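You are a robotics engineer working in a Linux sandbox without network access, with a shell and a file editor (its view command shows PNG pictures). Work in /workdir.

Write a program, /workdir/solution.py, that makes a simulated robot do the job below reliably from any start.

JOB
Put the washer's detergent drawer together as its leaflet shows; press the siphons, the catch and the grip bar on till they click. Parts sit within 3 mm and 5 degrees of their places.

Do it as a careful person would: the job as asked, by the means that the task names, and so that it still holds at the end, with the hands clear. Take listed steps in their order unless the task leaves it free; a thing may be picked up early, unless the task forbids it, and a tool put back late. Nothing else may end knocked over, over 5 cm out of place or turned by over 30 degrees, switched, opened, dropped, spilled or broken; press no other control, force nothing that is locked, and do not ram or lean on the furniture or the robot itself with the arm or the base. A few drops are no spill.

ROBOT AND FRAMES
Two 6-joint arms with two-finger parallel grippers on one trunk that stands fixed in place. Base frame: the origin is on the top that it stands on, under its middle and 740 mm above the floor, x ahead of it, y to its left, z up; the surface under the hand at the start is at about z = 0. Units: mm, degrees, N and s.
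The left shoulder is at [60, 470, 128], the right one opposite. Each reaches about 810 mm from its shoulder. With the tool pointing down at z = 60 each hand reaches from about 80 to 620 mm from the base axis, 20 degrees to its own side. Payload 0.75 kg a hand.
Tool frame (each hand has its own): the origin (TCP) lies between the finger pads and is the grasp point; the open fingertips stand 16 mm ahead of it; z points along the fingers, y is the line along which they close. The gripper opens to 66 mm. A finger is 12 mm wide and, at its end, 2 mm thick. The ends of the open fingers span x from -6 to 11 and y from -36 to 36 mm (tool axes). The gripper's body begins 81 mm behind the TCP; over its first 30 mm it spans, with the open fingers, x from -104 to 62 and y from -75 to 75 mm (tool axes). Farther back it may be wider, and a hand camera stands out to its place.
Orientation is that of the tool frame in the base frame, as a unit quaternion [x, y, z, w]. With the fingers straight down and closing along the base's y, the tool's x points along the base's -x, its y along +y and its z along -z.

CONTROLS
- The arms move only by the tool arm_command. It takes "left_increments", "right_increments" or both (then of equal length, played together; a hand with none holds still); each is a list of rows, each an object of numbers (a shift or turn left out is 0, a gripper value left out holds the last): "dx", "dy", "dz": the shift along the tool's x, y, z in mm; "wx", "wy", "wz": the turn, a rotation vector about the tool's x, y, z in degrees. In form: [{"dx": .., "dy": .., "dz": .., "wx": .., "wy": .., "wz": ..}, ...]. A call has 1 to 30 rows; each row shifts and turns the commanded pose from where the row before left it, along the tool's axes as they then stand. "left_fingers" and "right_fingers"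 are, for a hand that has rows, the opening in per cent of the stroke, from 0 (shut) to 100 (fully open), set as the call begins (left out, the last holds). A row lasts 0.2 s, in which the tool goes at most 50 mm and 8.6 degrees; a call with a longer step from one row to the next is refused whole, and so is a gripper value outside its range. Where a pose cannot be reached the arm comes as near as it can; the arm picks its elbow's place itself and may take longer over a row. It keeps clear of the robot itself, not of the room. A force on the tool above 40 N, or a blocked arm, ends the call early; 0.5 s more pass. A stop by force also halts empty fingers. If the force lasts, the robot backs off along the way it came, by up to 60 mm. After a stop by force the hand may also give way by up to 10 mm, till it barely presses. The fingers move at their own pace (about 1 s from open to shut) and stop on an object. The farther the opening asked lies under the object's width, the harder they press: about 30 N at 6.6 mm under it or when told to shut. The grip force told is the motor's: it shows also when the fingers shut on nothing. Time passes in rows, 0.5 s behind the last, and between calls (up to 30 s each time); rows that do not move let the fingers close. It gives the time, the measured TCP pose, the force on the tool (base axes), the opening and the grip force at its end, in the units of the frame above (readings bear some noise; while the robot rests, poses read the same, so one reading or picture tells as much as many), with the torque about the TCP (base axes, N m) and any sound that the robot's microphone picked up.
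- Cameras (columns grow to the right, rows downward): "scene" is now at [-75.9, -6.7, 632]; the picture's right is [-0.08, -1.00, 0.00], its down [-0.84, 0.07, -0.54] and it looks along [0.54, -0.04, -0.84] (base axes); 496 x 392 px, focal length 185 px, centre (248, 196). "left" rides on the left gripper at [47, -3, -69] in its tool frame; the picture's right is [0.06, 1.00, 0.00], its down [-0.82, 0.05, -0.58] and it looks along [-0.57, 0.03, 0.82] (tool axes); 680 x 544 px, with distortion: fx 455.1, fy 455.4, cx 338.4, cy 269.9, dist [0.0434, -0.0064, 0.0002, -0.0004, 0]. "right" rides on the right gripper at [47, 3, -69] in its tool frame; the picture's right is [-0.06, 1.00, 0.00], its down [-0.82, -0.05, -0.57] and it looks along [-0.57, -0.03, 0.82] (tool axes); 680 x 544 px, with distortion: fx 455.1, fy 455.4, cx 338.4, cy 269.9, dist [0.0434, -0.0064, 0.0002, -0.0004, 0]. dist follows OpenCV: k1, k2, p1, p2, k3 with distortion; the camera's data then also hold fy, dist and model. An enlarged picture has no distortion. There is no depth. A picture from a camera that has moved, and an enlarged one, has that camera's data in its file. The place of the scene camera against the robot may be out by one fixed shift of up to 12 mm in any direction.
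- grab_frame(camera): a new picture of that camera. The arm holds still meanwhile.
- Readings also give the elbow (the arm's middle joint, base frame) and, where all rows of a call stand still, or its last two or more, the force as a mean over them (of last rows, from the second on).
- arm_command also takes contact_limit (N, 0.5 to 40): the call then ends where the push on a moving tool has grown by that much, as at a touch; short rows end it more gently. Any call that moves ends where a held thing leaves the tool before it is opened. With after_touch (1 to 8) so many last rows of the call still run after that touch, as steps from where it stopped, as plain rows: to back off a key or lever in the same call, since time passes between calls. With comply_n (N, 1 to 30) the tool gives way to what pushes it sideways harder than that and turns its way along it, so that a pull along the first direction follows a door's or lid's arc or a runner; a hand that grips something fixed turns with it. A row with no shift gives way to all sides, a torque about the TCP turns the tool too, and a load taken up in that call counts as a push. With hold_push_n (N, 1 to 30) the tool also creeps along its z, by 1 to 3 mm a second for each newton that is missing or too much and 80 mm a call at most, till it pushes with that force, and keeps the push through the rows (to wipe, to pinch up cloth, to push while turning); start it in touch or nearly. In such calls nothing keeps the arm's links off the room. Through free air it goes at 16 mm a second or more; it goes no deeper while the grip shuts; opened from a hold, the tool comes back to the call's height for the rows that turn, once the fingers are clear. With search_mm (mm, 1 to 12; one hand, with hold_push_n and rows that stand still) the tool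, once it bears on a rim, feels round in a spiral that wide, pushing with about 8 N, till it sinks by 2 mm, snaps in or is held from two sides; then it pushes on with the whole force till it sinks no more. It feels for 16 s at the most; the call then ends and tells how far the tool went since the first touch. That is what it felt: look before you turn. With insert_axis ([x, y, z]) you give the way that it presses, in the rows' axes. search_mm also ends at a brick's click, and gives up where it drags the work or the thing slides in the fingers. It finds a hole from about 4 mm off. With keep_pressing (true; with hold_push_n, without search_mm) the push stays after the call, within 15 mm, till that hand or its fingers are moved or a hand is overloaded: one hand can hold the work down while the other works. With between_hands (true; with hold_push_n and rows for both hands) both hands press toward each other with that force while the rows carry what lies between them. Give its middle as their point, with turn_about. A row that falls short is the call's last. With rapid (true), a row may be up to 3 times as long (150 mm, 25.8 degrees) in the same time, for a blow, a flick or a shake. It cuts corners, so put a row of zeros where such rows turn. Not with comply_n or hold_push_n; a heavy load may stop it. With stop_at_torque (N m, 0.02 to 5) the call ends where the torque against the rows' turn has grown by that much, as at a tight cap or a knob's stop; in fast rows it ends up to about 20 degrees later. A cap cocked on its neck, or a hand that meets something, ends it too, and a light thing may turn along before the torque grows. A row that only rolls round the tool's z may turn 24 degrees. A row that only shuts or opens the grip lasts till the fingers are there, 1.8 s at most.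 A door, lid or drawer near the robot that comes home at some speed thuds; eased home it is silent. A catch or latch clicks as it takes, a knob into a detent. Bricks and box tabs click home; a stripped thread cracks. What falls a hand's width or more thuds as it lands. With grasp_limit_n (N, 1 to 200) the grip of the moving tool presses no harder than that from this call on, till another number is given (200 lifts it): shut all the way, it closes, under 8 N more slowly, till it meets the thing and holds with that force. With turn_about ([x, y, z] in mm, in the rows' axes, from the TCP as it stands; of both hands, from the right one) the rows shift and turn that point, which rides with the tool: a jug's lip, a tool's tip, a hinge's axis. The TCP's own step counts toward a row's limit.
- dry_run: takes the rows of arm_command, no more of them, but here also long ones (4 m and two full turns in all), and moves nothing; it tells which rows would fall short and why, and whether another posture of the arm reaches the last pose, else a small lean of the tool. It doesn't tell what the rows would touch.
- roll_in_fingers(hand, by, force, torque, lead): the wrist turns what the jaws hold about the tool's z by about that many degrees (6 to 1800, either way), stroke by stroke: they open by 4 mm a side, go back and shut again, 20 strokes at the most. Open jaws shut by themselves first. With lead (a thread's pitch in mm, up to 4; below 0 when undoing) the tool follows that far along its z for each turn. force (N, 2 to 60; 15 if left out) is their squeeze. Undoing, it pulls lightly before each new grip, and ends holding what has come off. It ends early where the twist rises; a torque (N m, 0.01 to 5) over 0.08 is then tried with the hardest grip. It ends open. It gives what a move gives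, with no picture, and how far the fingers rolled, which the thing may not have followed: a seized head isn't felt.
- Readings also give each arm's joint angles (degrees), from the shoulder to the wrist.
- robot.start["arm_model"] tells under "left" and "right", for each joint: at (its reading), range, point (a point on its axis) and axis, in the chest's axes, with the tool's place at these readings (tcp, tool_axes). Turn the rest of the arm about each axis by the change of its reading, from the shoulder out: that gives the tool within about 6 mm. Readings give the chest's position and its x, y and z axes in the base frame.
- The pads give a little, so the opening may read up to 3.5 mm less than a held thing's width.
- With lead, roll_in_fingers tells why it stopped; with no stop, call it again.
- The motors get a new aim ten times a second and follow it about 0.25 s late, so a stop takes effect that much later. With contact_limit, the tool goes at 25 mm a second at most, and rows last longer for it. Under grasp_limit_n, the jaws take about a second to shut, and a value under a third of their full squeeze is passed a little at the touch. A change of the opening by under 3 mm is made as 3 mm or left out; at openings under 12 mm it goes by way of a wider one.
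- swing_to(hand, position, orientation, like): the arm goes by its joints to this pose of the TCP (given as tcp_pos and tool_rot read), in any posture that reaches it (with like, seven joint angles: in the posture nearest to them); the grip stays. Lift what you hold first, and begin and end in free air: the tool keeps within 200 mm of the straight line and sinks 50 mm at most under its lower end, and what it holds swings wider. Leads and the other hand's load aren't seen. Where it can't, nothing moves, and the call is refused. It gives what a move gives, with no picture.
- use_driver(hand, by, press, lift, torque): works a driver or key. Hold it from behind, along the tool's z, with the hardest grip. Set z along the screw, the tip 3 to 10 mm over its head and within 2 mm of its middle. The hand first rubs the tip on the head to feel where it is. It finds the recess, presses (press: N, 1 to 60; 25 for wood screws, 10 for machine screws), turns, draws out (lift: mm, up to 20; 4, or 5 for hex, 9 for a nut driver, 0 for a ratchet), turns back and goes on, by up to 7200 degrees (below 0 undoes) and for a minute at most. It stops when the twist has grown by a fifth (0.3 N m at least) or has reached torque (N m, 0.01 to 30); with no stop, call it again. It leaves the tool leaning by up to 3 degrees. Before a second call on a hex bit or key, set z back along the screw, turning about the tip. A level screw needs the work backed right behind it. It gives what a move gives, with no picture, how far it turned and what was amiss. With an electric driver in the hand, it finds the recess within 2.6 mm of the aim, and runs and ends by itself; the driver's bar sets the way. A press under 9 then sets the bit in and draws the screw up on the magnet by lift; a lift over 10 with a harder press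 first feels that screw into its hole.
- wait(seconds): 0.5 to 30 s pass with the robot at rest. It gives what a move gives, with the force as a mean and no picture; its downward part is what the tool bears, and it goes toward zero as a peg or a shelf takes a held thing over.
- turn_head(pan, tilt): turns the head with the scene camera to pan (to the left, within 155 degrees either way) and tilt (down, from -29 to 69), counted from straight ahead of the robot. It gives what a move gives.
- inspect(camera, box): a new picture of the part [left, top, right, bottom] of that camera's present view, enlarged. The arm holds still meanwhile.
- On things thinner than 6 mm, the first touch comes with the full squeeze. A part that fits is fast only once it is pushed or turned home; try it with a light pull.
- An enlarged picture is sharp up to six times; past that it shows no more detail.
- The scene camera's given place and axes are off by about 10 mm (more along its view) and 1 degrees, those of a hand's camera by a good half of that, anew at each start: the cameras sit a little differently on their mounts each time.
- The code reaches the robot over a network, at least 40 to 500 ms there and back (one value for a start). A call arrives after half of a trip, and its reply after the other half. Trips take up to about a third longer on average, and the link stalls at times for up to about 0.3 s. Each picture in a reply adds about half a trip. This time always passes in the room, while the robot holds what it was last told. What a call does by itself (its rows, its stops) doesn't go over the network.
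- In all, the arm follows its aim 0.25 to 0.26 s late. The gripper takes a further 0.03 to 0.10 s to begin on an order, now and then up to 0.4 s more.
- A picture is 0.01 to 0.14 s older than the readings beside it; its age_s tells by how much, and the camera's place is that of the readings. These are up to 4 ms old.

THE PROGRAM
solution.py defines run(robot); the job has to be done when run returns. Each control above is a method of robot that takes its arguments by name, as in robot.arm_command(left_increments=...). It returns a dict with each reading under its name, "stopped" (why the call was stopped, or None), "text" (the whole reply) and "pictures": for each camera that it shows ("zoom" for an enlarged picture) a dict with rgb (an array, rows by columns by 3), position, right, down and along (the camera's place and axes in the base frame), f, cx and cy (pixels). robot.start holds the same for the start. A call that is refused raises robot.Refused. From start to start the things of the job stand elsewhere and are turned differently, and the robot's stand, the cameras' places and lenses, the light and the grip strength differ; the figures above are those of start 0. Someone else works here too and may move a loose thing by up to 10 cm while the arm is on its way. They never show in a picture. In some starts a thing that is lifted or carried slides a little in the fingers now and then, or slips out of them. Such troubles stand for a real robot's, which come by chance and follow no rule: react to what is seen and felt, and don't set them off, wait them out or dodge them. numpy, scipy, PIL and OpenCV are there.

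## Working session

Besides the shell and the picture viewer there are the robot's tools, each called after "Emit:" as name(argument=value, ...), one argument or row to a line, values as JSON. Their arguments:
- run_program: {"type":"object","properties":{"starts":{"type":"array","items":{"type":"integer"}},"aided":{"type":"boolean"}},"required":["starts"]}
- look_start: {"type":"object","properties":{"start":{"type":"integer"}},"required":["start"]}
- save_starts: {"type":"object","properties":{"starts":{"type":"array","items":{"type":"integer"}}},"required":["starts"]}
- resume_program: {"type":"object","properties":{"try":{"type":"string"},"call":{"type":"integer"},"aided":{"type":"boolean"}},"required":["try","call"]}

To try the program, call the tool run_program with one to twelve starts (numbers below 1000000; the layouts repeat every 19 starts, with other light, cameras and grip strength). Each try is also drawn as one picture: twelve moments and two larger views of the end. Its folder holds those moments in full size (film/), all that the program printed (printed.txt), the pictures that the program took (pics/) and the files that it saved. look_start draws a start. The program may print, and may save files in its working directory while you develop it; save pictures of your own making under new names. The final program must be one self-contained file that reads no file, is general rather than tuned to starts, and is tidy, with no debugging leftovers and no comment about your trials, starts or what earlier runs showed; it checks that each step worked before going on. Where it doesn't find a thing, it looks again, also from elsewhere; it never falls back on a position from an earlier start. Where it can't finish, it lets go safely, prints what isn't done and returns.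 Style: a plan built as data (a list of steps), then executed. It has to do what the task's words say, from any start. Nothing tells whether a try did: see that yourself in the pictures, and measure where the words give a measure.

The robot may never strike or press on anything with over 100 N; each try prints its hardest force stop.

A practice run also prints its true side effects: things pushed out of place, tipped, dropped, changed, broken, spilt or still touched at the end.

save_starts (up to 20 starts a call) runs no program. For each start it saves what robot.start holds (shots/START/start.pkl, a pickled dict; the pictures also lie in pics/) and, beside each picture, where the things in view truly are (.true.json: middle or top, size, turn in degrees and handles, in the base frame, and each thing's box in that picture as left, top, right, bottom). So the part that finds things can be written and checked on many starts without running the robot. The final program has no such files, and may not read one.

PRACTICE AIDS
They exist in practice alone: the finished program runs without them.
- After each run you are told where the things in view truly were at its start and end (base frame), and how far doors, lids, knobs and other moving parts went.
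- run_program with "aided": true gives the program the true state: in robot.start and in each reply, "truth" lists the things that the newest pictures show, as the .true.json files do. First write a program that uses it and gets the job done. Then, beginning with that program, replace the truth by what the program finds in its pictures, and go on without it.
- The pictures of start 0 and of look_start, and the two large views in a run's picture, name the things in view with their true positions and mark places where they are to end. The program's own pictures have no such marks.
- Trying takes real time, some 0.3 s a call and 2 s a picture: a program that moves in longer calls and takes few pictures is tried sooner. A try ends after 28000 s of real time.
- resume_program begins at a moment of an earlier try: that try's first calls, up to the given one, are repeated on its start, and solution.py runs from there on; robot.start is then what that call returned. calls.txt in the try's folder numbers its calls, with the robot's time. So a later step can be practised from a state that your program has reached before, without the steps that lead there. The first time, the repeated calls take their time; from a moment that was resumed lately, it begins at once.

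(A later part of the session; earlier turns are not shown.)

```bash
cd /workdir; ls dev; wc -l dev/[a-z]_*.py; cat dev/mk.sh; cat dev/a_geom.py dev/b_models.py
```

```text
a_geom.py
b_models.py
base0.py
bundle.py
c_vision.py
ck.py
d_arm.py
devtail.txt
e_arm.py
f_parts.py
g_bench.py
h_grasp.py
i_hands.py
j_plan.py
jl.py
k0.py
lg.sh
loc9.pkl
loc9.py
loc9b.py
measure.py
mk.sh
mont.py
off.py
t_servo.txt
v0.py
   270 dev/a_geom.py
    74 dev/b_models.py
   329 dev/c_vision.py
   108 dev/d_arm.py
   233 dev/e_arm.py
   194 dev/f_parts.py
   352 dev/g_bench.py
   129 dev/h_grasp.py
   244 dev/i_hands.py
    42 dev/j_plan.py
  1975 total
#!/bin/bash
# usage: mk.sh experiment_file
cd /workdir; { echo "import os; os.environ['OPENBLAS_NUM_THREADS']='1'"; cat dev/[a-z]_*.py | sed 's/^def run(robot)/def real_run(robot)/'; cat dev/devtail.txt; cat $1; } > solution.py; python3 -c "import ast;ast.parse(open('/workdir/solution.py').read())"
"""Puts the washer's detergent drawer together, in the order of its leaflet.

Every part has a small model made of boxes and cylinders. The hand cameras fit these models to the
edges in their pictures; one hand carries a part while the other watches it from the side, and the
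part is steered into its place on the drawer body by what both cameras measure.
Units are mm, degrees and N. Poses are 4 x 4 matrices.
"""
import itertools
from contextlib import suppress
from dataclasses import dataclass, field
from functools import cache, cached_property

import cv2
import numpy as np
from scipy.spatial import ConvexHull
from scipy.spatial.distance import cdist
from scipy.spatial.transform import Rotation

# ---------------------------------------------------------------- poses

X, Y, UP = np.eye(3)


def rot(vector):
    return cv2.Rodrigues(np.radians(np.asarray(vector, float)))[0]


def rot_x(angle):
    return rot([angle, 0, 0])


def rot_y(angle):
    return rot([0, angle, 0])


def rot_z(angle):
    return rot([0, 0, angle])


def rotvec(pose):
    return np.degrees(Rotation.from_matrix(pose[:3, :3]).as_rotvec())


def frame(point=(0, 0, 0), axes=None):
    pose = np.eye(4)
    pose[:3, 3] = point
    if axes is not None:
        pose[:3, :3] = axes
    return pose


def inv(pose):
    return frame(-pose[:3, :3].T @ pose[:3, 3], pose[:3, :3].T)


def apply(pose, points):
    return np.asarray(points, float) @ pose[:3, :3].T + pose[:3, 3]


def unit(vector):
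    vector = np.asarray(vector, float)
    return vector / (np.linalg.norm(vector, axis=-1, keepdims=True) + 1e-12)


def norm(vector):
    return float(np.linalg.norm(vector))


def shifted(pose, shift):
    return frame(shift) @ pose


def nudged(pose, twist, pivot=None):
    """The pose shifted by twist[:3] and turned by twist[3:] about a pivot (its origin if none)."""
    pivot = pose[:3, 3] if pivot is None else pivot
    turn = rot(twist[3:])
    return frame(turn @ (pose[:3, 3] - pivot) + pivot + twist[:3], turn @ pose[:3, :3])


def twist_between(start, end, pivot=None):
    """The twist with which `nudged` takes start to end."""
    pivot = start[:3, 3] if pivot is None else pivot
    motion = end @ inv(start)
    return np.r_[apply(motion, pivot) - pivot, rotvec(motion)]


def blend(start, end, share):
    return nudged(start, share * twist_between(start, end))


def angle_between(first, second):
    return float(np.degrees(np.arccos(np.clip(unit(first) @ unit(second), -1, 1))))


# ---------------------------------------------------------------- shapes

def box(x, y, z, bevel=0.0):
    """A box between the given (low, high) pairs; a single number is a width about zero."""
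    spans = [(-s / 2, s / 2) if np.isscalar(s) else (min(s), max(s)) for s in (x, y, z)]
    return [s[0] for s in spans] + [s[1] for s in spans] + [bevel]


def rod(radius, z, x=0.0, y=0.0, chamfer=0.0):
    """An upright cylinder, with a chamfer round its top."""
    return [x, y, radius, z[0], z[1], chamfer]


def ring(radius, z, x=0.0, y=0.0, spacing=0.8):
    """Points and tangents of a level circle."""
    angles = np.linspace(0, 2 * np.pi, 4 * int(2 + np.pi * radius / spacing / 2), endpoint=False)
    out = np.stack([np.cos(angles), np.sin(angles), 0 * angles], 1)
    return out * radius + [x, y, z], np.cross(UP, out)


def line(start, end):
    """Points and tangents of a straight edge."""
    shares = spread(0, 1, 1 / norm(end - start))
    return start + shares[:, None] * (end - start), np.tile(unit(end - start), (len(shares), 1))


def outline(x, y, z):
    """The edges of a level rectangle."""
    corners = np.array([[x[0], y[0], z], [x[1], y[0], z], [x[1], y[1], z], [x[0], y[1], z]], float)
    return [line(start, end) for start, end in zip(corners, np.roll(corners, -1, 0))]


def spread(low, high, spacing):
    count = max(1, int(round((high - low) / spacing)))
    return low + (np.arange(count) + 0.5) * (high - low) / count


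class Shape:
    """A union of boxes and upright cylinders, with the edges that a camera can see on it."""

    def __init__(self, boxes=(), rods=(), marks=(), spacing=1.0):
        self.boxes = np.array(boxes, float).reshape(-1, 7)
        self.rods = np.array(rods, float).reshape(-1, 6)
        self.marks = marks
        self.spacing = spacing
        corners = [np.array(list(itertools.product(*zip(b[:3], b[3:6])))) for b in self.boxes]
        corners += [np.concatenate([ring(r, z, x, y, r / 2)[0] for z in (low, high)])
                    for x, y, r, low, high, _ in self.rods]
        self.splits = np.cumsum([len(hull) for hull in corners])[:-1]
        self.corners = np.concatenate(corners)
        self.low, self.high = self.corners.min(0), self.corners.max(0)
        self.middle = (self.low + self.high) / 2
        self.radius = norm(self.high - self.middle)
        self.bounds = self if len(corners) == 1 else Shape([[*self.low, *self.high, 0]])
        self.creases = None

    def distance(self, points):
        """Signed distance of points from the surface."""
        best = np.full(len(points), np.inf)
        if len(self.boxes):
            over = np.maximum(self.boxes[:, :3] - points[:, None], points[:, None] - self.boxes[:, 3:6])
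            outside = np.sqrt((np.maximum(over, 0) ** 2).sum(2))
            best = (outside + np.minimum(over.max(2), 0)).min(1)
        for x, y, radius, low, high, _ in self.rods:
            side = np.hypot(points[:, 0] - x, points[:, 1] - y) - radius
            end = np.maximum(low - points[:, 2], points[:, 2] - high)
            gap = np.hypot(np.maximum(side, 0), np.maximum(end, 0)) + np.minimum(np.maximum(side, end), 0)
            best = np.minimum(best, gap)
        return best

    def hides(self, points, eye, margin=-0.05):
        """Which points are hidden from the eye by this shape, grown by a margin."""
        rays = (points - eye).astype(np.float32)
        rays[np.abs(rays) < 1e-6] = 1e-6
        hidden = np.zeros(len(points), bool)
        if len(self.boxes):
            enter, leave = np.float32(0), np.float32(1)
            for axis in range(3):
                step = 1 / rays[:, axis]
                low = np.outer((self.boxes[:, axis] - margin - eye[axis]).astype(np.float32), step)
                high = np.outer((self.boxes[:, axis + 3] + margin - eye[axis]).astype(np.float32), step)
                enter = np.maximum(enter, np.minimum(low, high))
                leave = np.minimum(leave, np.maximum(low, high))
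            hidden |= (enter < leave).any(0)
        rays = rays.astype(float)
        for x, y, radius, low, high, chamfer in self.rods:
            offset = eye[:2] - [x, y]
            square, along = (rays[:, :2] ** 2).sum(1), rays[:, :2] @ offset
            root = np.sqrt(np.maximum(along ** 2 - square * (offset @ offset - (radius + margin) ** 2), 0))
            ends = np.outer([low - margin - eye[2], high - chamfer + margin - eye[2]], 1 / rays[:, 2])
            enter = np.maximum(np.maximum((-along - root) / square, ends.min(0)), 0)
            hidden |= enter < np.minimum(np.minimum((-along + root) / square, ends.max(0)), 1)
        return hidden

    def raw_creases(self):
        """Rows of point, tangent, the two face normals and the bevel, along all edges of the solids."""
        rows = []

        def add(points, tangents, first, second, bevel):
            parts = [np.broadcast_to(part, points.shape) for part in (points, tangents, first, second)]
            rows.append(np.concatenate(parts + [np.full((len(points), 1), bevel)], 1))

        axes = np.eye(3)
        for b in self.boxes:
            for axis, one, two in itertools.product(range(3), (0, 1), (0, 1)):
                i, j = (axis + 1) % 3, (axis + 2) % 3
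                steps = spread(b[axis] + b[6], b[axis + 3] - b[6], self.spacing)
                points = np.outer(steps, axes[axis]) + axes[i] * b[i + 3 * one] + axes[j] * b[j + 3 * two]
                add(points, axes[axis], axes[i] * (2 * one - 1), axes[j] * (2 * two - 1), b[6])
        for x, y, radius, low, high, chamfer in self.rods:
            for size, height, side in ((radius, low, -1), (radius - chamfer, high, 1)):
                points, tangents = ring(size, height, x, y)
                out = np.cross(tangents, UP)
                add(points, tangents, unit(out + UP) if chamfer and side > 0 else out, side * UP, 0)
        return np.concatenate(rows)

    def free_creases(self, rows):
        """Which of these lie on an outer edge of the whole shape."""
        points, first, second = rows[:, :3], rows[:, 6:9], rows[:, 9:12]
        probes = (first + second, first - second, second - first)
        free = np.all([self.distance(points + 0.1 * probe) > 0 for probe in probes], 0)
        return free | (np.abs((first * second).sum(1)) > 0.5)

    def edges(self, eye):
        """Points, tangents and outward normals (zero off the outline) of the edges that face the eye."""
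        if self.creases is None:
            rows = self.raw_creases()
            self.creases = rows[self.free_creases(rows)]
        points, tangents, first, second = np.split(self.creases[:, :12], 4, 1)
        sight = unit(eye - points)
        facing = np.stack([(first * sight).sum(1), (second * sight).sum(1)])
        rim = facing.min(0) < 0.03
        out = unit(np.cross(tangents, sight))
        out *= np.sign((out * (first + second)).sum(1))[:, None]
        rounding = np.where(rim[:, None], out, unit(first + second)) - first - second
        keep = facing.max(0) > 0
        found = [(points[keep], (rounding * self.creases[:, 12:])[keep], tangents[keep], (out * rim[:, None])[keep])]
        for x, y, radius, low, high, chamfer in self.rods:
            offset = eye[:2] - [x, y]
            if norm(offset) > 1.5 * radius:
                heights = np.outer(spread(low, high - chamfer, 0.8), UP)
                for side in (-1, 1):
                    angle = np.arctan2(offset[1], offset[0]) + side * np.arccos(radius / norm(offset))
                    out = np.array([np.cos(angle), np.sin(angle), 0]) + 0 * heights
                    found.append((heights + [x, y, 0] + radius * out, 0 * out, UP + 0 * out, out))
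        found += [(points, 0 * points, tangents, 0 * points) for points, tangents in self.marks]
        return [np.concatenate(part) for part in zip(*found)]

    @cache
    def skin(self, spacing):
        """Points spread over the surface."""
        points = []
        for b in self.boxes:
            steps = [np.linspace(b[i], b[i + 3], 2 + int((b[i + 3] - b[i]) / spacing)) for i in range(3)]
            grid = np.stack(np.meshgrid(*steps), -1).reshape(-1, 3)
            points.append(grid[((grid == b[:3]) | (grid == b[3:6])).any(1)])
        for x, y, radius, low, high, _ in self.rods:
            heights = np.linspace(low, high, 2 + int((high - low) / spacing))
            points += [ring(radius, z, x, y, spacing)[0] for z in heights]
        return np.concatenate(points)


class Screen:
    """A convex piece of the robot, in a camera's frame, that hides what lies behind it."""

    def __init__(self, corners, margin):
        planes = np.unique(ConvexHull(corners).equations.round(5), axis=0)
        self.normals, self.limits = planes[:, :3], margin - planes[:, 3]

    def hides(self, points):
        rates = points @ self.normals.T
        shares = self.limits / np.where(np.abs(rates) < 1e-9, 1e-9, rates)
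        enter = np.where(rates < 0, shares, 0).max(1, initial=0)
        return enter < np.where(rates >= 0, shares, 1).min(1, initial=1)


# ---------------------------------------------------------------- the parts
# A part's z points up and its x and y lie along the body's once it is fitted.

SIGNS = (-1, 1)
BOARD_TOP, MAT_TOP = 9.0, 11.0
BOARD_X, BOARD_Y = (-178, 158), (-400, 420)
RACKS = {"long divider": (-134.5, 0), "liquid flap": (-70, 310), "short divider": (-130, 310)}


def body_shape():
    """The drawer body: x across it, y along it toward the front panel, z up from its underside."""
    boxes = [box(132, 260, (0.5, 4), 0.6)]
    for side in SIGNS:
        boxes += [box((62.9 * side, 66 * side), 260, (4, 52), 0.6),
                  box(125.8, (126.9 * side, 130 * side), (4, 52), 0.6),
                  box((38 * side, 42 * side), (130, 134), (0.5, 50), 0.9),
                  box((38 * side, 47.9 * side), (134, 137), (0.5, 50), 0.9)]
        boxes += [box((5 + 1.95 * way, 5 + 5.05 * way), (120.7 * side, 126.9 * side), (4, 48), 0.9) for way in SIGNS]
        boxes += [box((-62.9, -56.7), (y + 1.95 * side, y + 5.05 * side), (4, 48), 0.9) for y in (-45, 45)]
    boxes += [box((14, 56), (y - 1.5, y + 1.5), (4, 16), 0.9) for y in (110, 26, 20, -44)]
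    boxes += [box((28, 42), (-97, -73), (4, 36), 0.9), box((32, 38), (-93, -77), (36, 48), 0.9)]
    strokes = [edge for y in (-84.8, -3.2, 3.2) for edge in outline((-37.5, -22), (y - 1.6, y + 1.6), 4.2)]
    return Shape(boxes, marks=strokes)


def board_shape():
    """The board with its mat, racks and pegs, from the table's top under the middle of the drawer."""
    boxes = [box(BOARD_X, BOARD_Y, (0, BOARD_TOP), 1.0), box(170, (-150, 175), (BOARD_TOP, MAT_TOP), 0.3)]
    for side, end in itertools.product(SIGNS, SIGNS):
        for (x, y), half in zip(RACKS.values(), (95, 20, 20)):
            boxes.append(box((x + 2 * side, x + 10 * side), (y + end * half - 5, y + end * half + 5), (9, 23), 0.8))
    boxes += [box((45, 75), (241.5 + 8 * side, 241.5 + 16 * side), (9, 21), 0.8) for side in SIGNS]
    return Shape(boxes, [rod(4.4, (9, 23), x, -325, 1.0) for x in (-5, 85)], spacing=2.0)


def long_divider_shape():
    ribs = [box((-7.6, -1.5), (y + 1.95 * side, y + 5.05 * side), (0, 44), 0.9) for y in (-45, 45) for side in SIGNS]
    return Shape([box(3, 253, (0, 48), 0.6)] + ribs)


def plate_shape():
    return Shape([box(65.1, 3, (0, 48), 0.6), box(24, 3, (48, 62), 0.6)], spacing=0.7)


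def cup_shape(length):
    boxes, half = [box(54, length, (0, 3), 0.6)], length / 2
    for side in SIGNS:
        end = ((half - 3) * side, half * side)
        boxes += [box((24 * side, 27 * side), length, (3, 42), 0.6), box(48, end, (3, 42), 0.6),
                  box(24, end, (42, 60), 0.6)]
    return Shape(boxes, [rod(8, (3, 6)), rod(5, (6, 38), chamfer=0.9)])


def siphon_shape():
    return Shape(rods=[rod(8.5, (0, 32)), rod(14, (32, 35)), rod(8, (35, 53), chamfer=1.6)],
                 marks=[ring(5.3, -0.01)], spacing=0.8)


def catch_shape():
    return Shape([box(13, 23, (0, 13), 0.7), box(18, 32, (13, 24.3), 0.7)],
                 marks=outline((-3.7, 3.7), (-8.5, 8.5), -0.01), spacing=0.5)


def panel_shape():
    boxes = [box(152, 14, (0, 66), 2.5)]
    for side in SIGNS:
        boxes += [box((48.5 * side, 52 * side), (-11, -7), (0, 50), 0.6),
                  box((42.5 * side, 52 * side), (-14, -11), (0, 50), 0.6)]
    return Shape(boxes, [rod(3, (66, 74), 30 * side, 0, 1.0) for side in SIGNS])


def bar_shape():
    return Shape([box(90, 16, (0, 15), 1.0)], spacing=0.7)
```

```bash
cd /workdir; cat dev/c_vision.py dev/d_arm.py
```

```text
# ---------------------------------------------------------------- pictures and model fitting

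# Hue (degrees), its half range and the least saturation of each colour, after white balance.
HUES = {"blue": (212, 25, 0.30), "green": (107, 32, 0.31), "orange": (19, 12, 0.50),
        "brown": (17, 12, 0.38), "yellow": (51, 9, 0.56)}
# The brightness from which on a pale colour counts, and how bluish it may look.
GREYS = {"white": (70, 90, 0.02), "grey": (25, 45, 0.1)}
DIRECTIONS = 8
WORK_AREA = ((-330, 300), (-580, 580))


def ramp(value, low, high):
    return np.clip((value - low) / (high - low), 0, 1)


@dataclass(eq=False)
class Thing:
    """Something on the table; its pose is in the world frame, and None while it is not found."""
    name: str
    shape: Shape
    colour: str = None
    pose: np.ndarray = None

    @property
    def middle(self):
        return apply(self.pose, self.shape.middle)


class View:
    """One undistorted picture, with the pose of its camera in the world frame."""

    def __init__(self, picture, pose, screens, balance):
        self.rgb = np.ascontiguousarray(picture["rgb"])
        self.f = float(picture["f"])
        self.centre = np.array([picture["cx"], picture["cy"]]) - 0.5
        self.size = np.array(self.rgb.shape[1::-1])
        self.pose = self.told = pose
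        self.screens = screens
        self.balance = np.float32(balance)
        self.score = 1.0
        self.cache = {}

    @cached_property
    def smooth(self):
        return cv2.GaussianBlur(self.rgb.astype(np.float32), (0, 0), 1.0) * self.balance

    @property
    def middle(self):
        return self.pose[:3, 3]

    def forget(self):
        """Frees the memory of all that was worked out from the picture."""
        self.cache = {}
        for name in ("smooth", "contrast", "off_table"):
            self.__dict__.pop(name, None)

    def project(self, points):
        local = apply(inv(self.pose), points)
        depth = np.maximum(local[..., 2], 1.0)
        return self.centre + self.f * local[..., :2] / depth[..., None], depth

    def inside(self, pixels, border=4):
        return ((pixels > border) & (pixels < self.size - 1 - border)).all(-1)

    def ground(self, pixel, height):
        """Where the ray through a pixel meets a level plane."""
        ray = self.pose[:3, :3] @ np.r_[(np.asarray(pixel) - self.centre) / self.f, 1]
        return self.middle + ray * (height - self.middle[2]) / min(ray[2], -1e-3)

    def tint(self, colour):
        """How much each pixel looks like that colour, from 0 to 1."""
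        if colour not in self.cache:
            hue, saturation, value = cv2.split(cv2.cvtColor(self.smooth, cv2.COLOR_RGB2HSV))
            if colour in HUES:
                middle, spread_, least = HUES[colour]
                away = np.abs((hue - middle + 180) % 360 - 180)
                like = ramp(away, spread_ + 3, spread_ - 3) * ramp(saturation, least - 0.06, least + 0.06)
                like *= ramp(value, 6, 14)
            else:
                dark, light, bluish = GREYS[colour]
                glow = 0.12 * ramp(value, 170, 120) * ramp(hue, 100, 70) + bluish * ramp(np.abs(hue - 208), 40, 20)
                like = ramp(saturation - glow, 0.18, 0.11) * ramp(value, dark, light)
            self.cache[colour] = like.astype(np.float32)
        return self.cache[colour]

    @cached_property
    def contrast(self):
        """How sharply the brightness changes at each pixel, from 0 to 1."""
        level = np.log(self.smooth.mean(2) + 20)
        across, down = (cv2.Sobel(level, cv2.CV_32F, *order, scale=1 / 8) for order in ((1, 0), (0, 1)))
        return ramp(np.hypot(across, down), 0.025, 0.07)

    @cached_property
    def off_table(self):
        """The pixels that show something beyond the work area."""
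        mask = np.ones(self.size[::-1], np.uint8)
        grid = np.stack(np.meshgrid(*(np.linspace(*span, 40) for span in WORK_AREA), [0, 60]), -1).reshape(-1, 3)
        pixels, depth = self.project(grid)
        hull = cv2.convexHull(pixels[depth > 40].astype(np.int32))
        return cv2.fillConvexPoly(mask, hull, 0)

    def ridges(self, shrink):
        """Edge strength for each direction, in a picture shrunk by a whole factor."""
        if shrink not in self.cache:
            small = cv2.resize(self.smooth, None, fx=1 / shrink, fy=1 / shrink, interpolation=cv2.INTER_AREA)
            across, down = (cv2.Sobel(small, cv2.CV_32F, *order, scale=1 / 8) for order in ((1, 0), (0, 1)))
            xx, yy, xy = (across * across).mean(2), (down * down).mean(2), (across * down).mean(2)
            power = xx + yy
            strength = power / (power + 16) * np.sqrt(power / cv2.dilate(power + 1e-3, np.ones((3, 3))))
            twice = np.arctan2(2 * xy, xx - yy)
            maps = []
            for angle in np.arange(DIRECTIONS) * 2 * np.pi / DIRECTIONS:
                layer = (strength * np.maximum(np.cos(twice - angle), 0) ** 2).astype(np.float32)
                maps.append(cv2.GaussianBlur(layer, (0, 0), 0.7) - 0.5 * cv2.blur(layer, (11, 11)))
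            self.cache[shrink] = np.array(maps)
        return self.cache[shrink]

    def hidden(self, points, things):
        """Which world points lie behind the robot or one of these things."""
        hidden = np.zeros(len(points), bool)
        local = apply(inv(self.pose), points)
        for screen in self.screens:
            hidden |= screen.hides(local)
        for thing in things:
            back = inv(thing.pose)
            eye, open_ = apply(back, self.middle), np.flatnonzero(~hidden)
            own = apply(back, points[open_])
            near = thing.shape.bounds.hides(own, eye, 1.0)
            hidden[open_[near]] = thing.shape.hides(own[near], eye, 0.6)
        return hidden

    def samples(self, thing, others, step=6.0, most=900):
        """Rows of point, tangent and outward normal, in the thing's frame, along its visible edges."""
        eye = apply(inv(thing.pose), self.middle)
        points, rounding, tangents, outward = thing.shape.edges(eye)
        pixels, depth = self.project(apply(thing.pose, points))
        keep = np.flatnonzero(self.inside(pixels) & (depth > 20))
        if len(keep):
            stride = max(step * np.median(depth[keep]) / self.f / thing.shape.spacing, len(keep) / most, 1)
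            keep = keep[np.arange(0, len(keep) - 0.5, stride).astype(int)]
            keep = keep[~thing.shape.hides(points[keep], eye)]
            keep = keep[~self.hidden(apply(thing.pose, points[keep]), [o for o in others if o is not thing])]
        return np.stack([points + rounding, tangents, outward], 1)[keep]

    def normals(self, pose, samples):
        """Pixels of edge samples, the normals there (outward on an outline) and how well they show."""
        points = apply(pose, samples[:, 0])
        pixels, depth = self.project(points)
        along, out = (self.project(points + 0.1 * samples[:, i] @ pose[:3, :3].T)[0] - pixels for i in (1, 2))
        normals = unit(along)[:, ::-1] * [1, -1]
        normals[(normals * out).sum(1) < 0] *= -1
        return pixels, normals, ramp(np.linalg.norm(along, axis=1) * depth / (0.1 * self.f), 0.2, 0.4)

    def match(self, thing, samples, reach):
        """For each sample: its normal, how far off the likeliest edge lies along it, and its strength."""
        pixels, normals, shown = self.normals(thing.pose, samples)
        steps = np.arange(-int(reach) - 3, int(reach) + 4)
        line = (pixels[:, None] + steps[:, None] * normals[:, None]).astype(np.float32)
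        sideways = (2.5 * normals[:, None, ::-1] * [1, -1]).astype(np.float32)
        profile = sum(cv2.remap(self.smooth, line + side * sideways, None, cv2.INTER_LINEAR,
                                borderMode=cv2.BORDER_REPLICATE) for side in (-1, 0, 1)) / 3
        slope = np.sqrt(((profile[:, 3:-1] - profile[:, 1:-3]) ** 2).mean(2)) / 2
        before, middle, after = slope[:, :-2], slope[:, 1:-1], slope[:, 2:]
        strength = middle ** 2 / (middle ** 2 + 2.5 ** 2) * ((middle >= before) & (middle > after))
        rim = np.abs(samples[:, 2]).sum(1) > 0
        if thing.colour:
            tint = cv2.remap(self.tint(thing.colour), line, None, cv2.INTER_LINEAR)
            inner, outer = np.maximum(tint[:, :-6], tint[:, 1:-5]), tint[:, 6:]
            own = np.where(rim[:, None], inner, np.minimum(inner, outer))
            strength = strength * (0.1 + 0.9 * own)
        offsets = steps[3:-3]
        best = (strength * np.exp(-0.5 * (offsets / (0.6 * reach)) ** 2)).argmax(1)
        index = np.arange(len(best)), best
        curve = np.minimum(before[index] - 2 * middle[index] + after[index], -1e-6)
        offset = offsets[best] + np.clip(0.5 * (before[index] - after[index]) / curve, -0.5, 0.5)
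        return normals, offset, strength[index] * shown, np.where(rim, 1.0, 0.5) * shown

    def gradient(self, points, normals):
        """How many pixels along its normal each point moves for a millimetre along the world's axes."""
        local = apply(inv(self.pose), points)
        rows = np.c_[normals, -(normals * local[:, :2]).sum(1) / local[:, 2]] * self.f / local[:, 2:]
        return rows @ self.pose[:3, :3].T, float(np.median(self.f / local[:, 2]))

    def silhouette(self, shape, pose, scale=1.0, corner=(0, 0), size=None):
        size = self.size if size is None else size
        mask = np.zeros((int(size[1]), int(size[0])), np.uint8)
        pixels = ((self.project(apply(pose, shape.corners))[0] - corner + 0.5) * scale - 0.5).clip(-4000, 4000)
        for hull in np.split((pixels * 8).round().astype(np.int32), shape.splits):
            cv2.fillConvexPoly(mask, cv2.convexHull(hull), 1, shift=3)
        return mask

    def robot_mask(self):
        if "robot" not in self.cache:
            grid = np.stack(np.meshgrid(*(np.arange(2, side, 4) for side in self.size)), -1)
            rays = np.c_[(grid.reshape(-1, 2) - self.centre) / self.f, np.ones(grid.size // 2)]
            mask = np.any([screen.hides(rays * 900) for screen in self.screens], 0).reshape(grid.shape[:2])
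            mask = cv2.dilate(mask.astype(np.uint8), np.ones((3, 3)))
            self.cache["robot"] = cv2.resize(mask, tuple(self.size.tolist()), interpolation=cv2.INTER_NEAREST)
        return self.cache["robot"]


def doubt(shift, turn):
    """The covariance of a pose that is known to so many mm and degrees."""
    return np.diag(np.r_[np.broadcast_to(shift, 3), np.broadcast_to(turn, 3)].astype(float) ** 2)


@dataclass
class Fit:
    """The share of each (view, thing)'s edges that the picture bears out, and what doubt is left."""
    support: dict
    counts: dict
    covariance: dict

    def score(self, *members):
        pairs = [pair for pair in self.support if all(member in pair for member in members)]
        return sum(self.support[p] * self.counts[p] for p in pairs) / (sum(self.counts[p] for p in pairs) + 8)


def fit(pairs, priors, others, reaches=(8, 6, 4, 3, 2.5)):
    """Moves the views and things in `priors` (each with its expected pose and covariance) till the
    edges of the (view, thing) pairs lie on those in the pictures. `others` may hide them."""
    slots = {item: slice(6 * i, 6 * i + 6) for i, item in enumerate(priors)}
    weights = {item: np.linalg.inv(covariance) for item, (_, covariance) in priors.items()}
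    samples, result = {}, Fit({}, {}, {})
    for round_, reach in enumerate(reaches):
        blocks = []
        for view, thing in pairs:
            if round_ % 3 == 0:
                samples[view, thing] = view.samples(thing, others, 6 if round_ else 8)
            found = samples[view, thing]
            if len(found) < 4:
                continue
            normals, offset, strength, worth = view.match(thing, found, reach)
            points = apply(thing.pose, found[:, 0])
            gradient, scale = view.gradient(points, normals)
            rows = np.zeros((len(found), 6 * len(priors)))
            for item, sign in ((thing, 1), (view, -1)):
                if item in slots:
                    rows[:, slots[item]] = sign * np.c_[gradient, np.radians(np.cross(points - item.middle, gradient))]
            noise = float(np.hypot(0.5, 0.12 * scale))
            blocks.append((rows, offset, strength * worth * min(1, 60 / len(found) + 0.1) / noise ** 2, noise))
            hits = np.minimum(1.3 * strength, 1) * np.exp(-0.5 * (offset / (1.6 * noise + 0.4)) ** 2)
            result.support[view, thing] = float(hits @ worth / (worth.sum() + 1e-6))
            result.counts[view, thing] = len(found)
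        step = np.zeros(6 * len(priors))
        for tighten in (2.5, 3.5, 4.5):
            matrix, vector = np.zeros((len(step), len(step))), np.zeros(len(step))
            for item, slot in slots.items():
                matrix[slot, slot] = weights[item]
                vector[slot] = weights[item] @ twist_between(item.pose, priors[item][0], item.middle)
            for rows, offset, weight, noise in blocks:
                width = max(reach / tighten, 1.3 * noise)
                weight = weight * min(1, (2 * noise / width) ** 2) / (1 + ((offset - rows @ step) / width) ** 2) ** 1.5
                matrix += rows.T @ (rows * weight[:, None])
                vector += rows.T @ (weight * offset)
            step = np.linalg.solve(matrix, vector)
        for item, slot in slots.items():
            item.pose = nudged(item.pose, step[slot], item.middle)
    covariance = np.linalg.inv(matrix)
    result.covariance = {item: covariance[slot, slot] for item, slot in slots.items()}
    return result


def sweep(view, things, others, motions, reach, keep=3):
    """Tries rigid motions of the things, each with all shifts across the picture up to `reach` pixels.
    Returns the best few as (motion, shift in pixels)."""
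    shrink = 2 if reach < 50 else 3 if reach < 110 else 4
    half = int(reach / shrink) + 1
    maps = np.pad(view.ridges(shrink), ((0, 0), (half, half), (half, half)))
    windows = np.lib.stride_tricks.sliding_window_view(maps, (2 * half + 1,) * 2, (1, 2))
    found = [view.samples(thing, others, 8, 500) for thing in things]
    world = np.concatenate([np.stack([apply(t.pose, s[:, 0]), s[:, 1] @ t.pose[:3, :3].T, 0 * s[:, 2]], 1)
                            for t, s in zip(things, found)])
    world = world[::1 + len(world) // 350]
    if len(world) < 8:
        return []
    offsets = np.arange(-half, half + 1)
    nearness = 1 - 0.12 * (offsets[:, None] ** 2 + offsets ** 2) / half ** 2
    peaks = []
    for motion in motions:
        pixels, normals, shown = view.normals(motion, world)
        use = view.inside(pixels) & (shown > 0.5)
        cells = ((pixels[use] + 0.5) / shrink).astype(int)
        bins = (np.arctan2(normals[use, 1], normals[use, 0]) / np.pi * DIRECTIONS).round().astype(int) % DIRECTIONS
        share = 1 / np.sqrt(np.bincount(bins, minlength=DIRECTIONS)[bins] + 5.0)
        score = np.tensordot((share / (share.sum() + 1)).astype(np.float32),
                             windows[bins, cells[:, 1], cells[:, 0]], 1) * nearness
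        for _ in range(2):
            row, column = np.unravel_index(score.argmax(), score.shape)
            peaks.append((score[row, column], motion, shrink * np.array([column - half, row - half], float)))
            score[max(row - 2, 0):row + 3, max(column - 2, 0):column + 3] = -1
    peaks.sort(key=lambda peak: -peak[0])
    chosen, seen = [], []
    for _, motion, shift in peaks:
        pixels = view.project(apply(motion, world[::8, 0]))[0] + shift
        if all(np.abs(pixels - other).mean() > 1.2 * shrink for other in seen):
            seen.append(pixels)
            chosen.append((motion, shift))
        if len(chosen) == keep:
            break
    return chosen


def pan(view, point, shift):
    """The turn about the camera that moves a point's image by so many pixels."""
    pixel = view.project(point)[0]
    start, end = (unit(view.pose[:3, :3] @ np.r_[(p - view.centre) / view.f, 1]) for p in (pixel, pixel + shift))
    return nudged(np.eye(4), np.r_[0, 0, 0, np.degrees(np.cross(start, end))], view.middle)


def place_camera(view, landmarks, others, covariance, offsets=((0, 0, 0),)):
    """Finds a camera's pose from the landmarks in its picture, given the doubt about it. Returns the fit."""
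    expected = view.pose
    shift, turn = (float(np.sqrt(np.linalg.eigvalsh(part)[-1])) for part in (covariance[:3, :3], covariance[3:, 3:]))
    aim = view.ground(view.size / 2, 30)
    axis = unit(aim - view.middle)
    steps = int(turn / 0.6)
    motions = [nudged(frame(offset), np.r_[0, 0, 0, axis * roll], aim)
               for roll in np.linspace(-2 * turn, 2 * turn, 2 * steps + 1) * (steps > 0) for offset in offsets]
    reach = min(170, 2 * view.f * (np.radians(turn) + shift / norm(aim - view.middle)) + 6)
    starts = [inv(pan(view, aim, pixels) @ motion) @ expected
              for motion, pixels in sweep(view, landmarks, others, motions, reach, 2 + int(turn) + len(offsets) // 3)]
    results = []
    for view.pose in starts or [expected]:
        result = fit([(view, thing) for thing in landmarks], {view: (expected, covariance)}, others,
                     (14, 10, 8, 6, 4, 3, 2.5) if turn > 1.5 else (8, 6, 4, 3))
        results.append((result, view.pose))
    result, view.pose = max(results, key=lambda entry: entry[0].score(view))
    return result
# ---------------------------------------------------------------- the robot's build

JOINT_LOW = np.array([-170.0, -99, 7, -170, 13, -170])
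JOINT_HIGH = np.array([170.0, 66, 173, 170, 121, 170])
UPPER_ARM, FOREARM, HAND, CROOK = float(np.hypot(300, 60)), 300.0, 200.0, float(np.degrees(np.arctan2(60, 300)))
SIDES = {"left": -1, "right": 1}
TIP = np.array([3.0, 0.0, 16.0])


def finger_corners(gap, side):
    """The eight corners of a finger in the tool frame: its tip first, then its root."""
    inner = gap / 2 + 0.15
    tip = [(x, y, z) for x, z in ((-1.95, 16.25), (7.95, 15.75)) for y in (inner, inner + 1.4)]
    root = [(x, y, -44) for x in (-22.1, 21.7) for y in (inner + 5.5, inner + 24.9)]
    return np.array(tip + root) * [1, side, 1]


def block(x, y, z):
    return np.array(list(itertools.product(x, y, z)), float)


def hand_pieces(gap):
    """The hand as convex pieces in the tool frame: the fingers, their roots, rail, motor, bracket, camera."""
    pieces = [finger_corners(gap, side) for side in (-1, 1)]
    pieces += [block((-25, 25), (side * (gap / 2 + 5.5), side * (gap / 2 + 27)), (-82, -44)) for side in (-1, 1)]
    pieces += [block((-30, 30), (-75, 75), (-112, -81)), block((-32, 32), (-30, 30), (-225, -112))]
    for outline_, half in ((((-103, -90), (-118, -122), (-79, -140), (-30, -135), (-30, -112), (-62, -105)), 24),
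                           (((52, -70), (63, -87), (49, -97), (30, -92), (38, -79)), 12)):
        pieces.append(np.array([(x, y, z) for x, z in outline_ for y in (-half, half)], float))
    return pieces


def shoulder(hand):
    return np.array([60.0, -470.0 * SIDES[hand], 128.0])


def links(hand, joints):
    """The tool's pose, and a point on each joint's axis and its direction."""
    side = SIDES[hand]
    base = rot_z(side * joints[0])
    forearm = base @ rot_y(joints[1] + joints[2])
    rolled = forearm @ rot_z(side * joints[3])
    tool = rolled @ rot_y(joints[4]) @ rot_z(side * joints[5])
    elbow = shoulder(hand) + UPPER_ARM * (base @ rot_y(joints[1] + CROOK))[:, 2]
    wrist = elbow + FOREARM * forearm[:, 2]
    points = np.array([shoulder(hand), shoulder(hand), elbow, wrist, wrist, wrist])
    axes = np.array([side * UP, base[:, 1], base[:, 1], side * forearm[:, 2], rolled[:, 1], side * tool[:, 2]])
    return frame(wrist + HAND * tool[:, 2], tool), points, axes


def forward(hand, joints):
    return links(hand, joints)[0]


def jacobian(hand, joints, point=None):
    """Shift of a point on the tool (mm) and turn (degrees) for a degree of each joint."""
    pose, points, axes = links(hand, joints)
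    point = pose[:3, 3] if point is None else point
    return np.r_[np.radians(np.cross(axes, point - points)).T, axes.T]


def inverse(hand, poses):
    """For a pose or an array of them: the joint angles with the elbow up, and the reach left to spare."""
    side = SIDES[hand]
    x, y, z = np.moveaxis(poses[..., :3, 3] - HAND * poses[..., :3, 2] - shoulder(hand), -1, 0)
    span = np.sqrt(x ** 2 + y ** 2 + z ** 2)
    spare, span = UPPER_ARM + FOREARM - span, np.clip(span, 20, UPPER_ARM + FOREARM - 0.01)
    heading, lean = np.arctan2(y, x), np.arctan2(np.hypot(x, y), z)
    upper = lean - np.arccos((UPPER_ARM ** 2 + span ** 2 - FOREARM ** 2) / (2 * UPPER_ARM * span))
    lower = lean + np.arccos((FOREARM ** 2 + span ** 2 - UPPER_ARM ** 2) / (2 * FOREARM * span))
    east, north, up = np.moveaxis(poses[..., :3, :3], (-2, -1), (0, 1))
    out, across = np.cos(heading) * east + np.sin(heading) * north, np.cos(heading) * north - np.sin(heading) * east
    under, along = np.cos(lower) * out - np.sin(lower) * up, np.sin(lower) * out + np.cos(lower) * up
    joints = [side * heading, upper, lower - upper, side * np.arctan2(across[2], under[2]),
              np.arccos(np.clip(along[2], -1, 1)), side * np.arctan2(along[1], -along[0])]
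    return np.degrees(np.stack(joints, -1)) + [0, -CROOK, CROOK, 0, 0, 0], spare


def tool_pose(reply, hand):
    return frame(reply[hand + "_tcp_pos"], Rotation.from_quat(reply[hand + "_tool_rot"]).as_matrix())


def camera_pose(picture):
    left, _, right = np.linalg.svd(np.stack([picture["right"], picture["down"], picture["along"]], 1))
    return frame(picture["position"], left @ right)



def finger_outline(gap):
    """The edges of both fingers that stand out in the hand's own camera."""
    fingers = [finger_corners(gap, side) for side in SIGNS]
    edges = [line(corners[a], corners[b]) for corners in fingers for a, b in ((0, 4), (0, 2), (3, 7))]
    return Shape([box(1, 1, (-300, -299))], marks=edges)


def find_mount(pictures, told, gap):
    """The camera's true pose in the tool frame, from the fingers in pictures with different backgrounds."""
    stack = np.array([picture["rgb"] for picture in pictures], np.float32)
    fingers = Thing("fingers", finger_outline(gap), pose=np.eye(4))
    mean = stack.mean(0) * 110 / stack.mean()
    clear = 150 * ramp(stack.max(0).max(2, keepdims=True) / stack.mean(), 0.6, 0.8) * np.ones(3)
    pose, score = told, 0.0
    for rgb, reaches in ((clear, (60, 50, 40, 30, 20, 14, 10)), (mean, (8, 6, 4, 3))):
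        view = View(dict(pictures[0], rgb=rgb), pose, [], np.ones(3))
        score = fit([(view, fingers)], {view: (told, doubt(5, 0.5))}, [], reaches).score(view)
        pose = view.pose
    return pose, score
```

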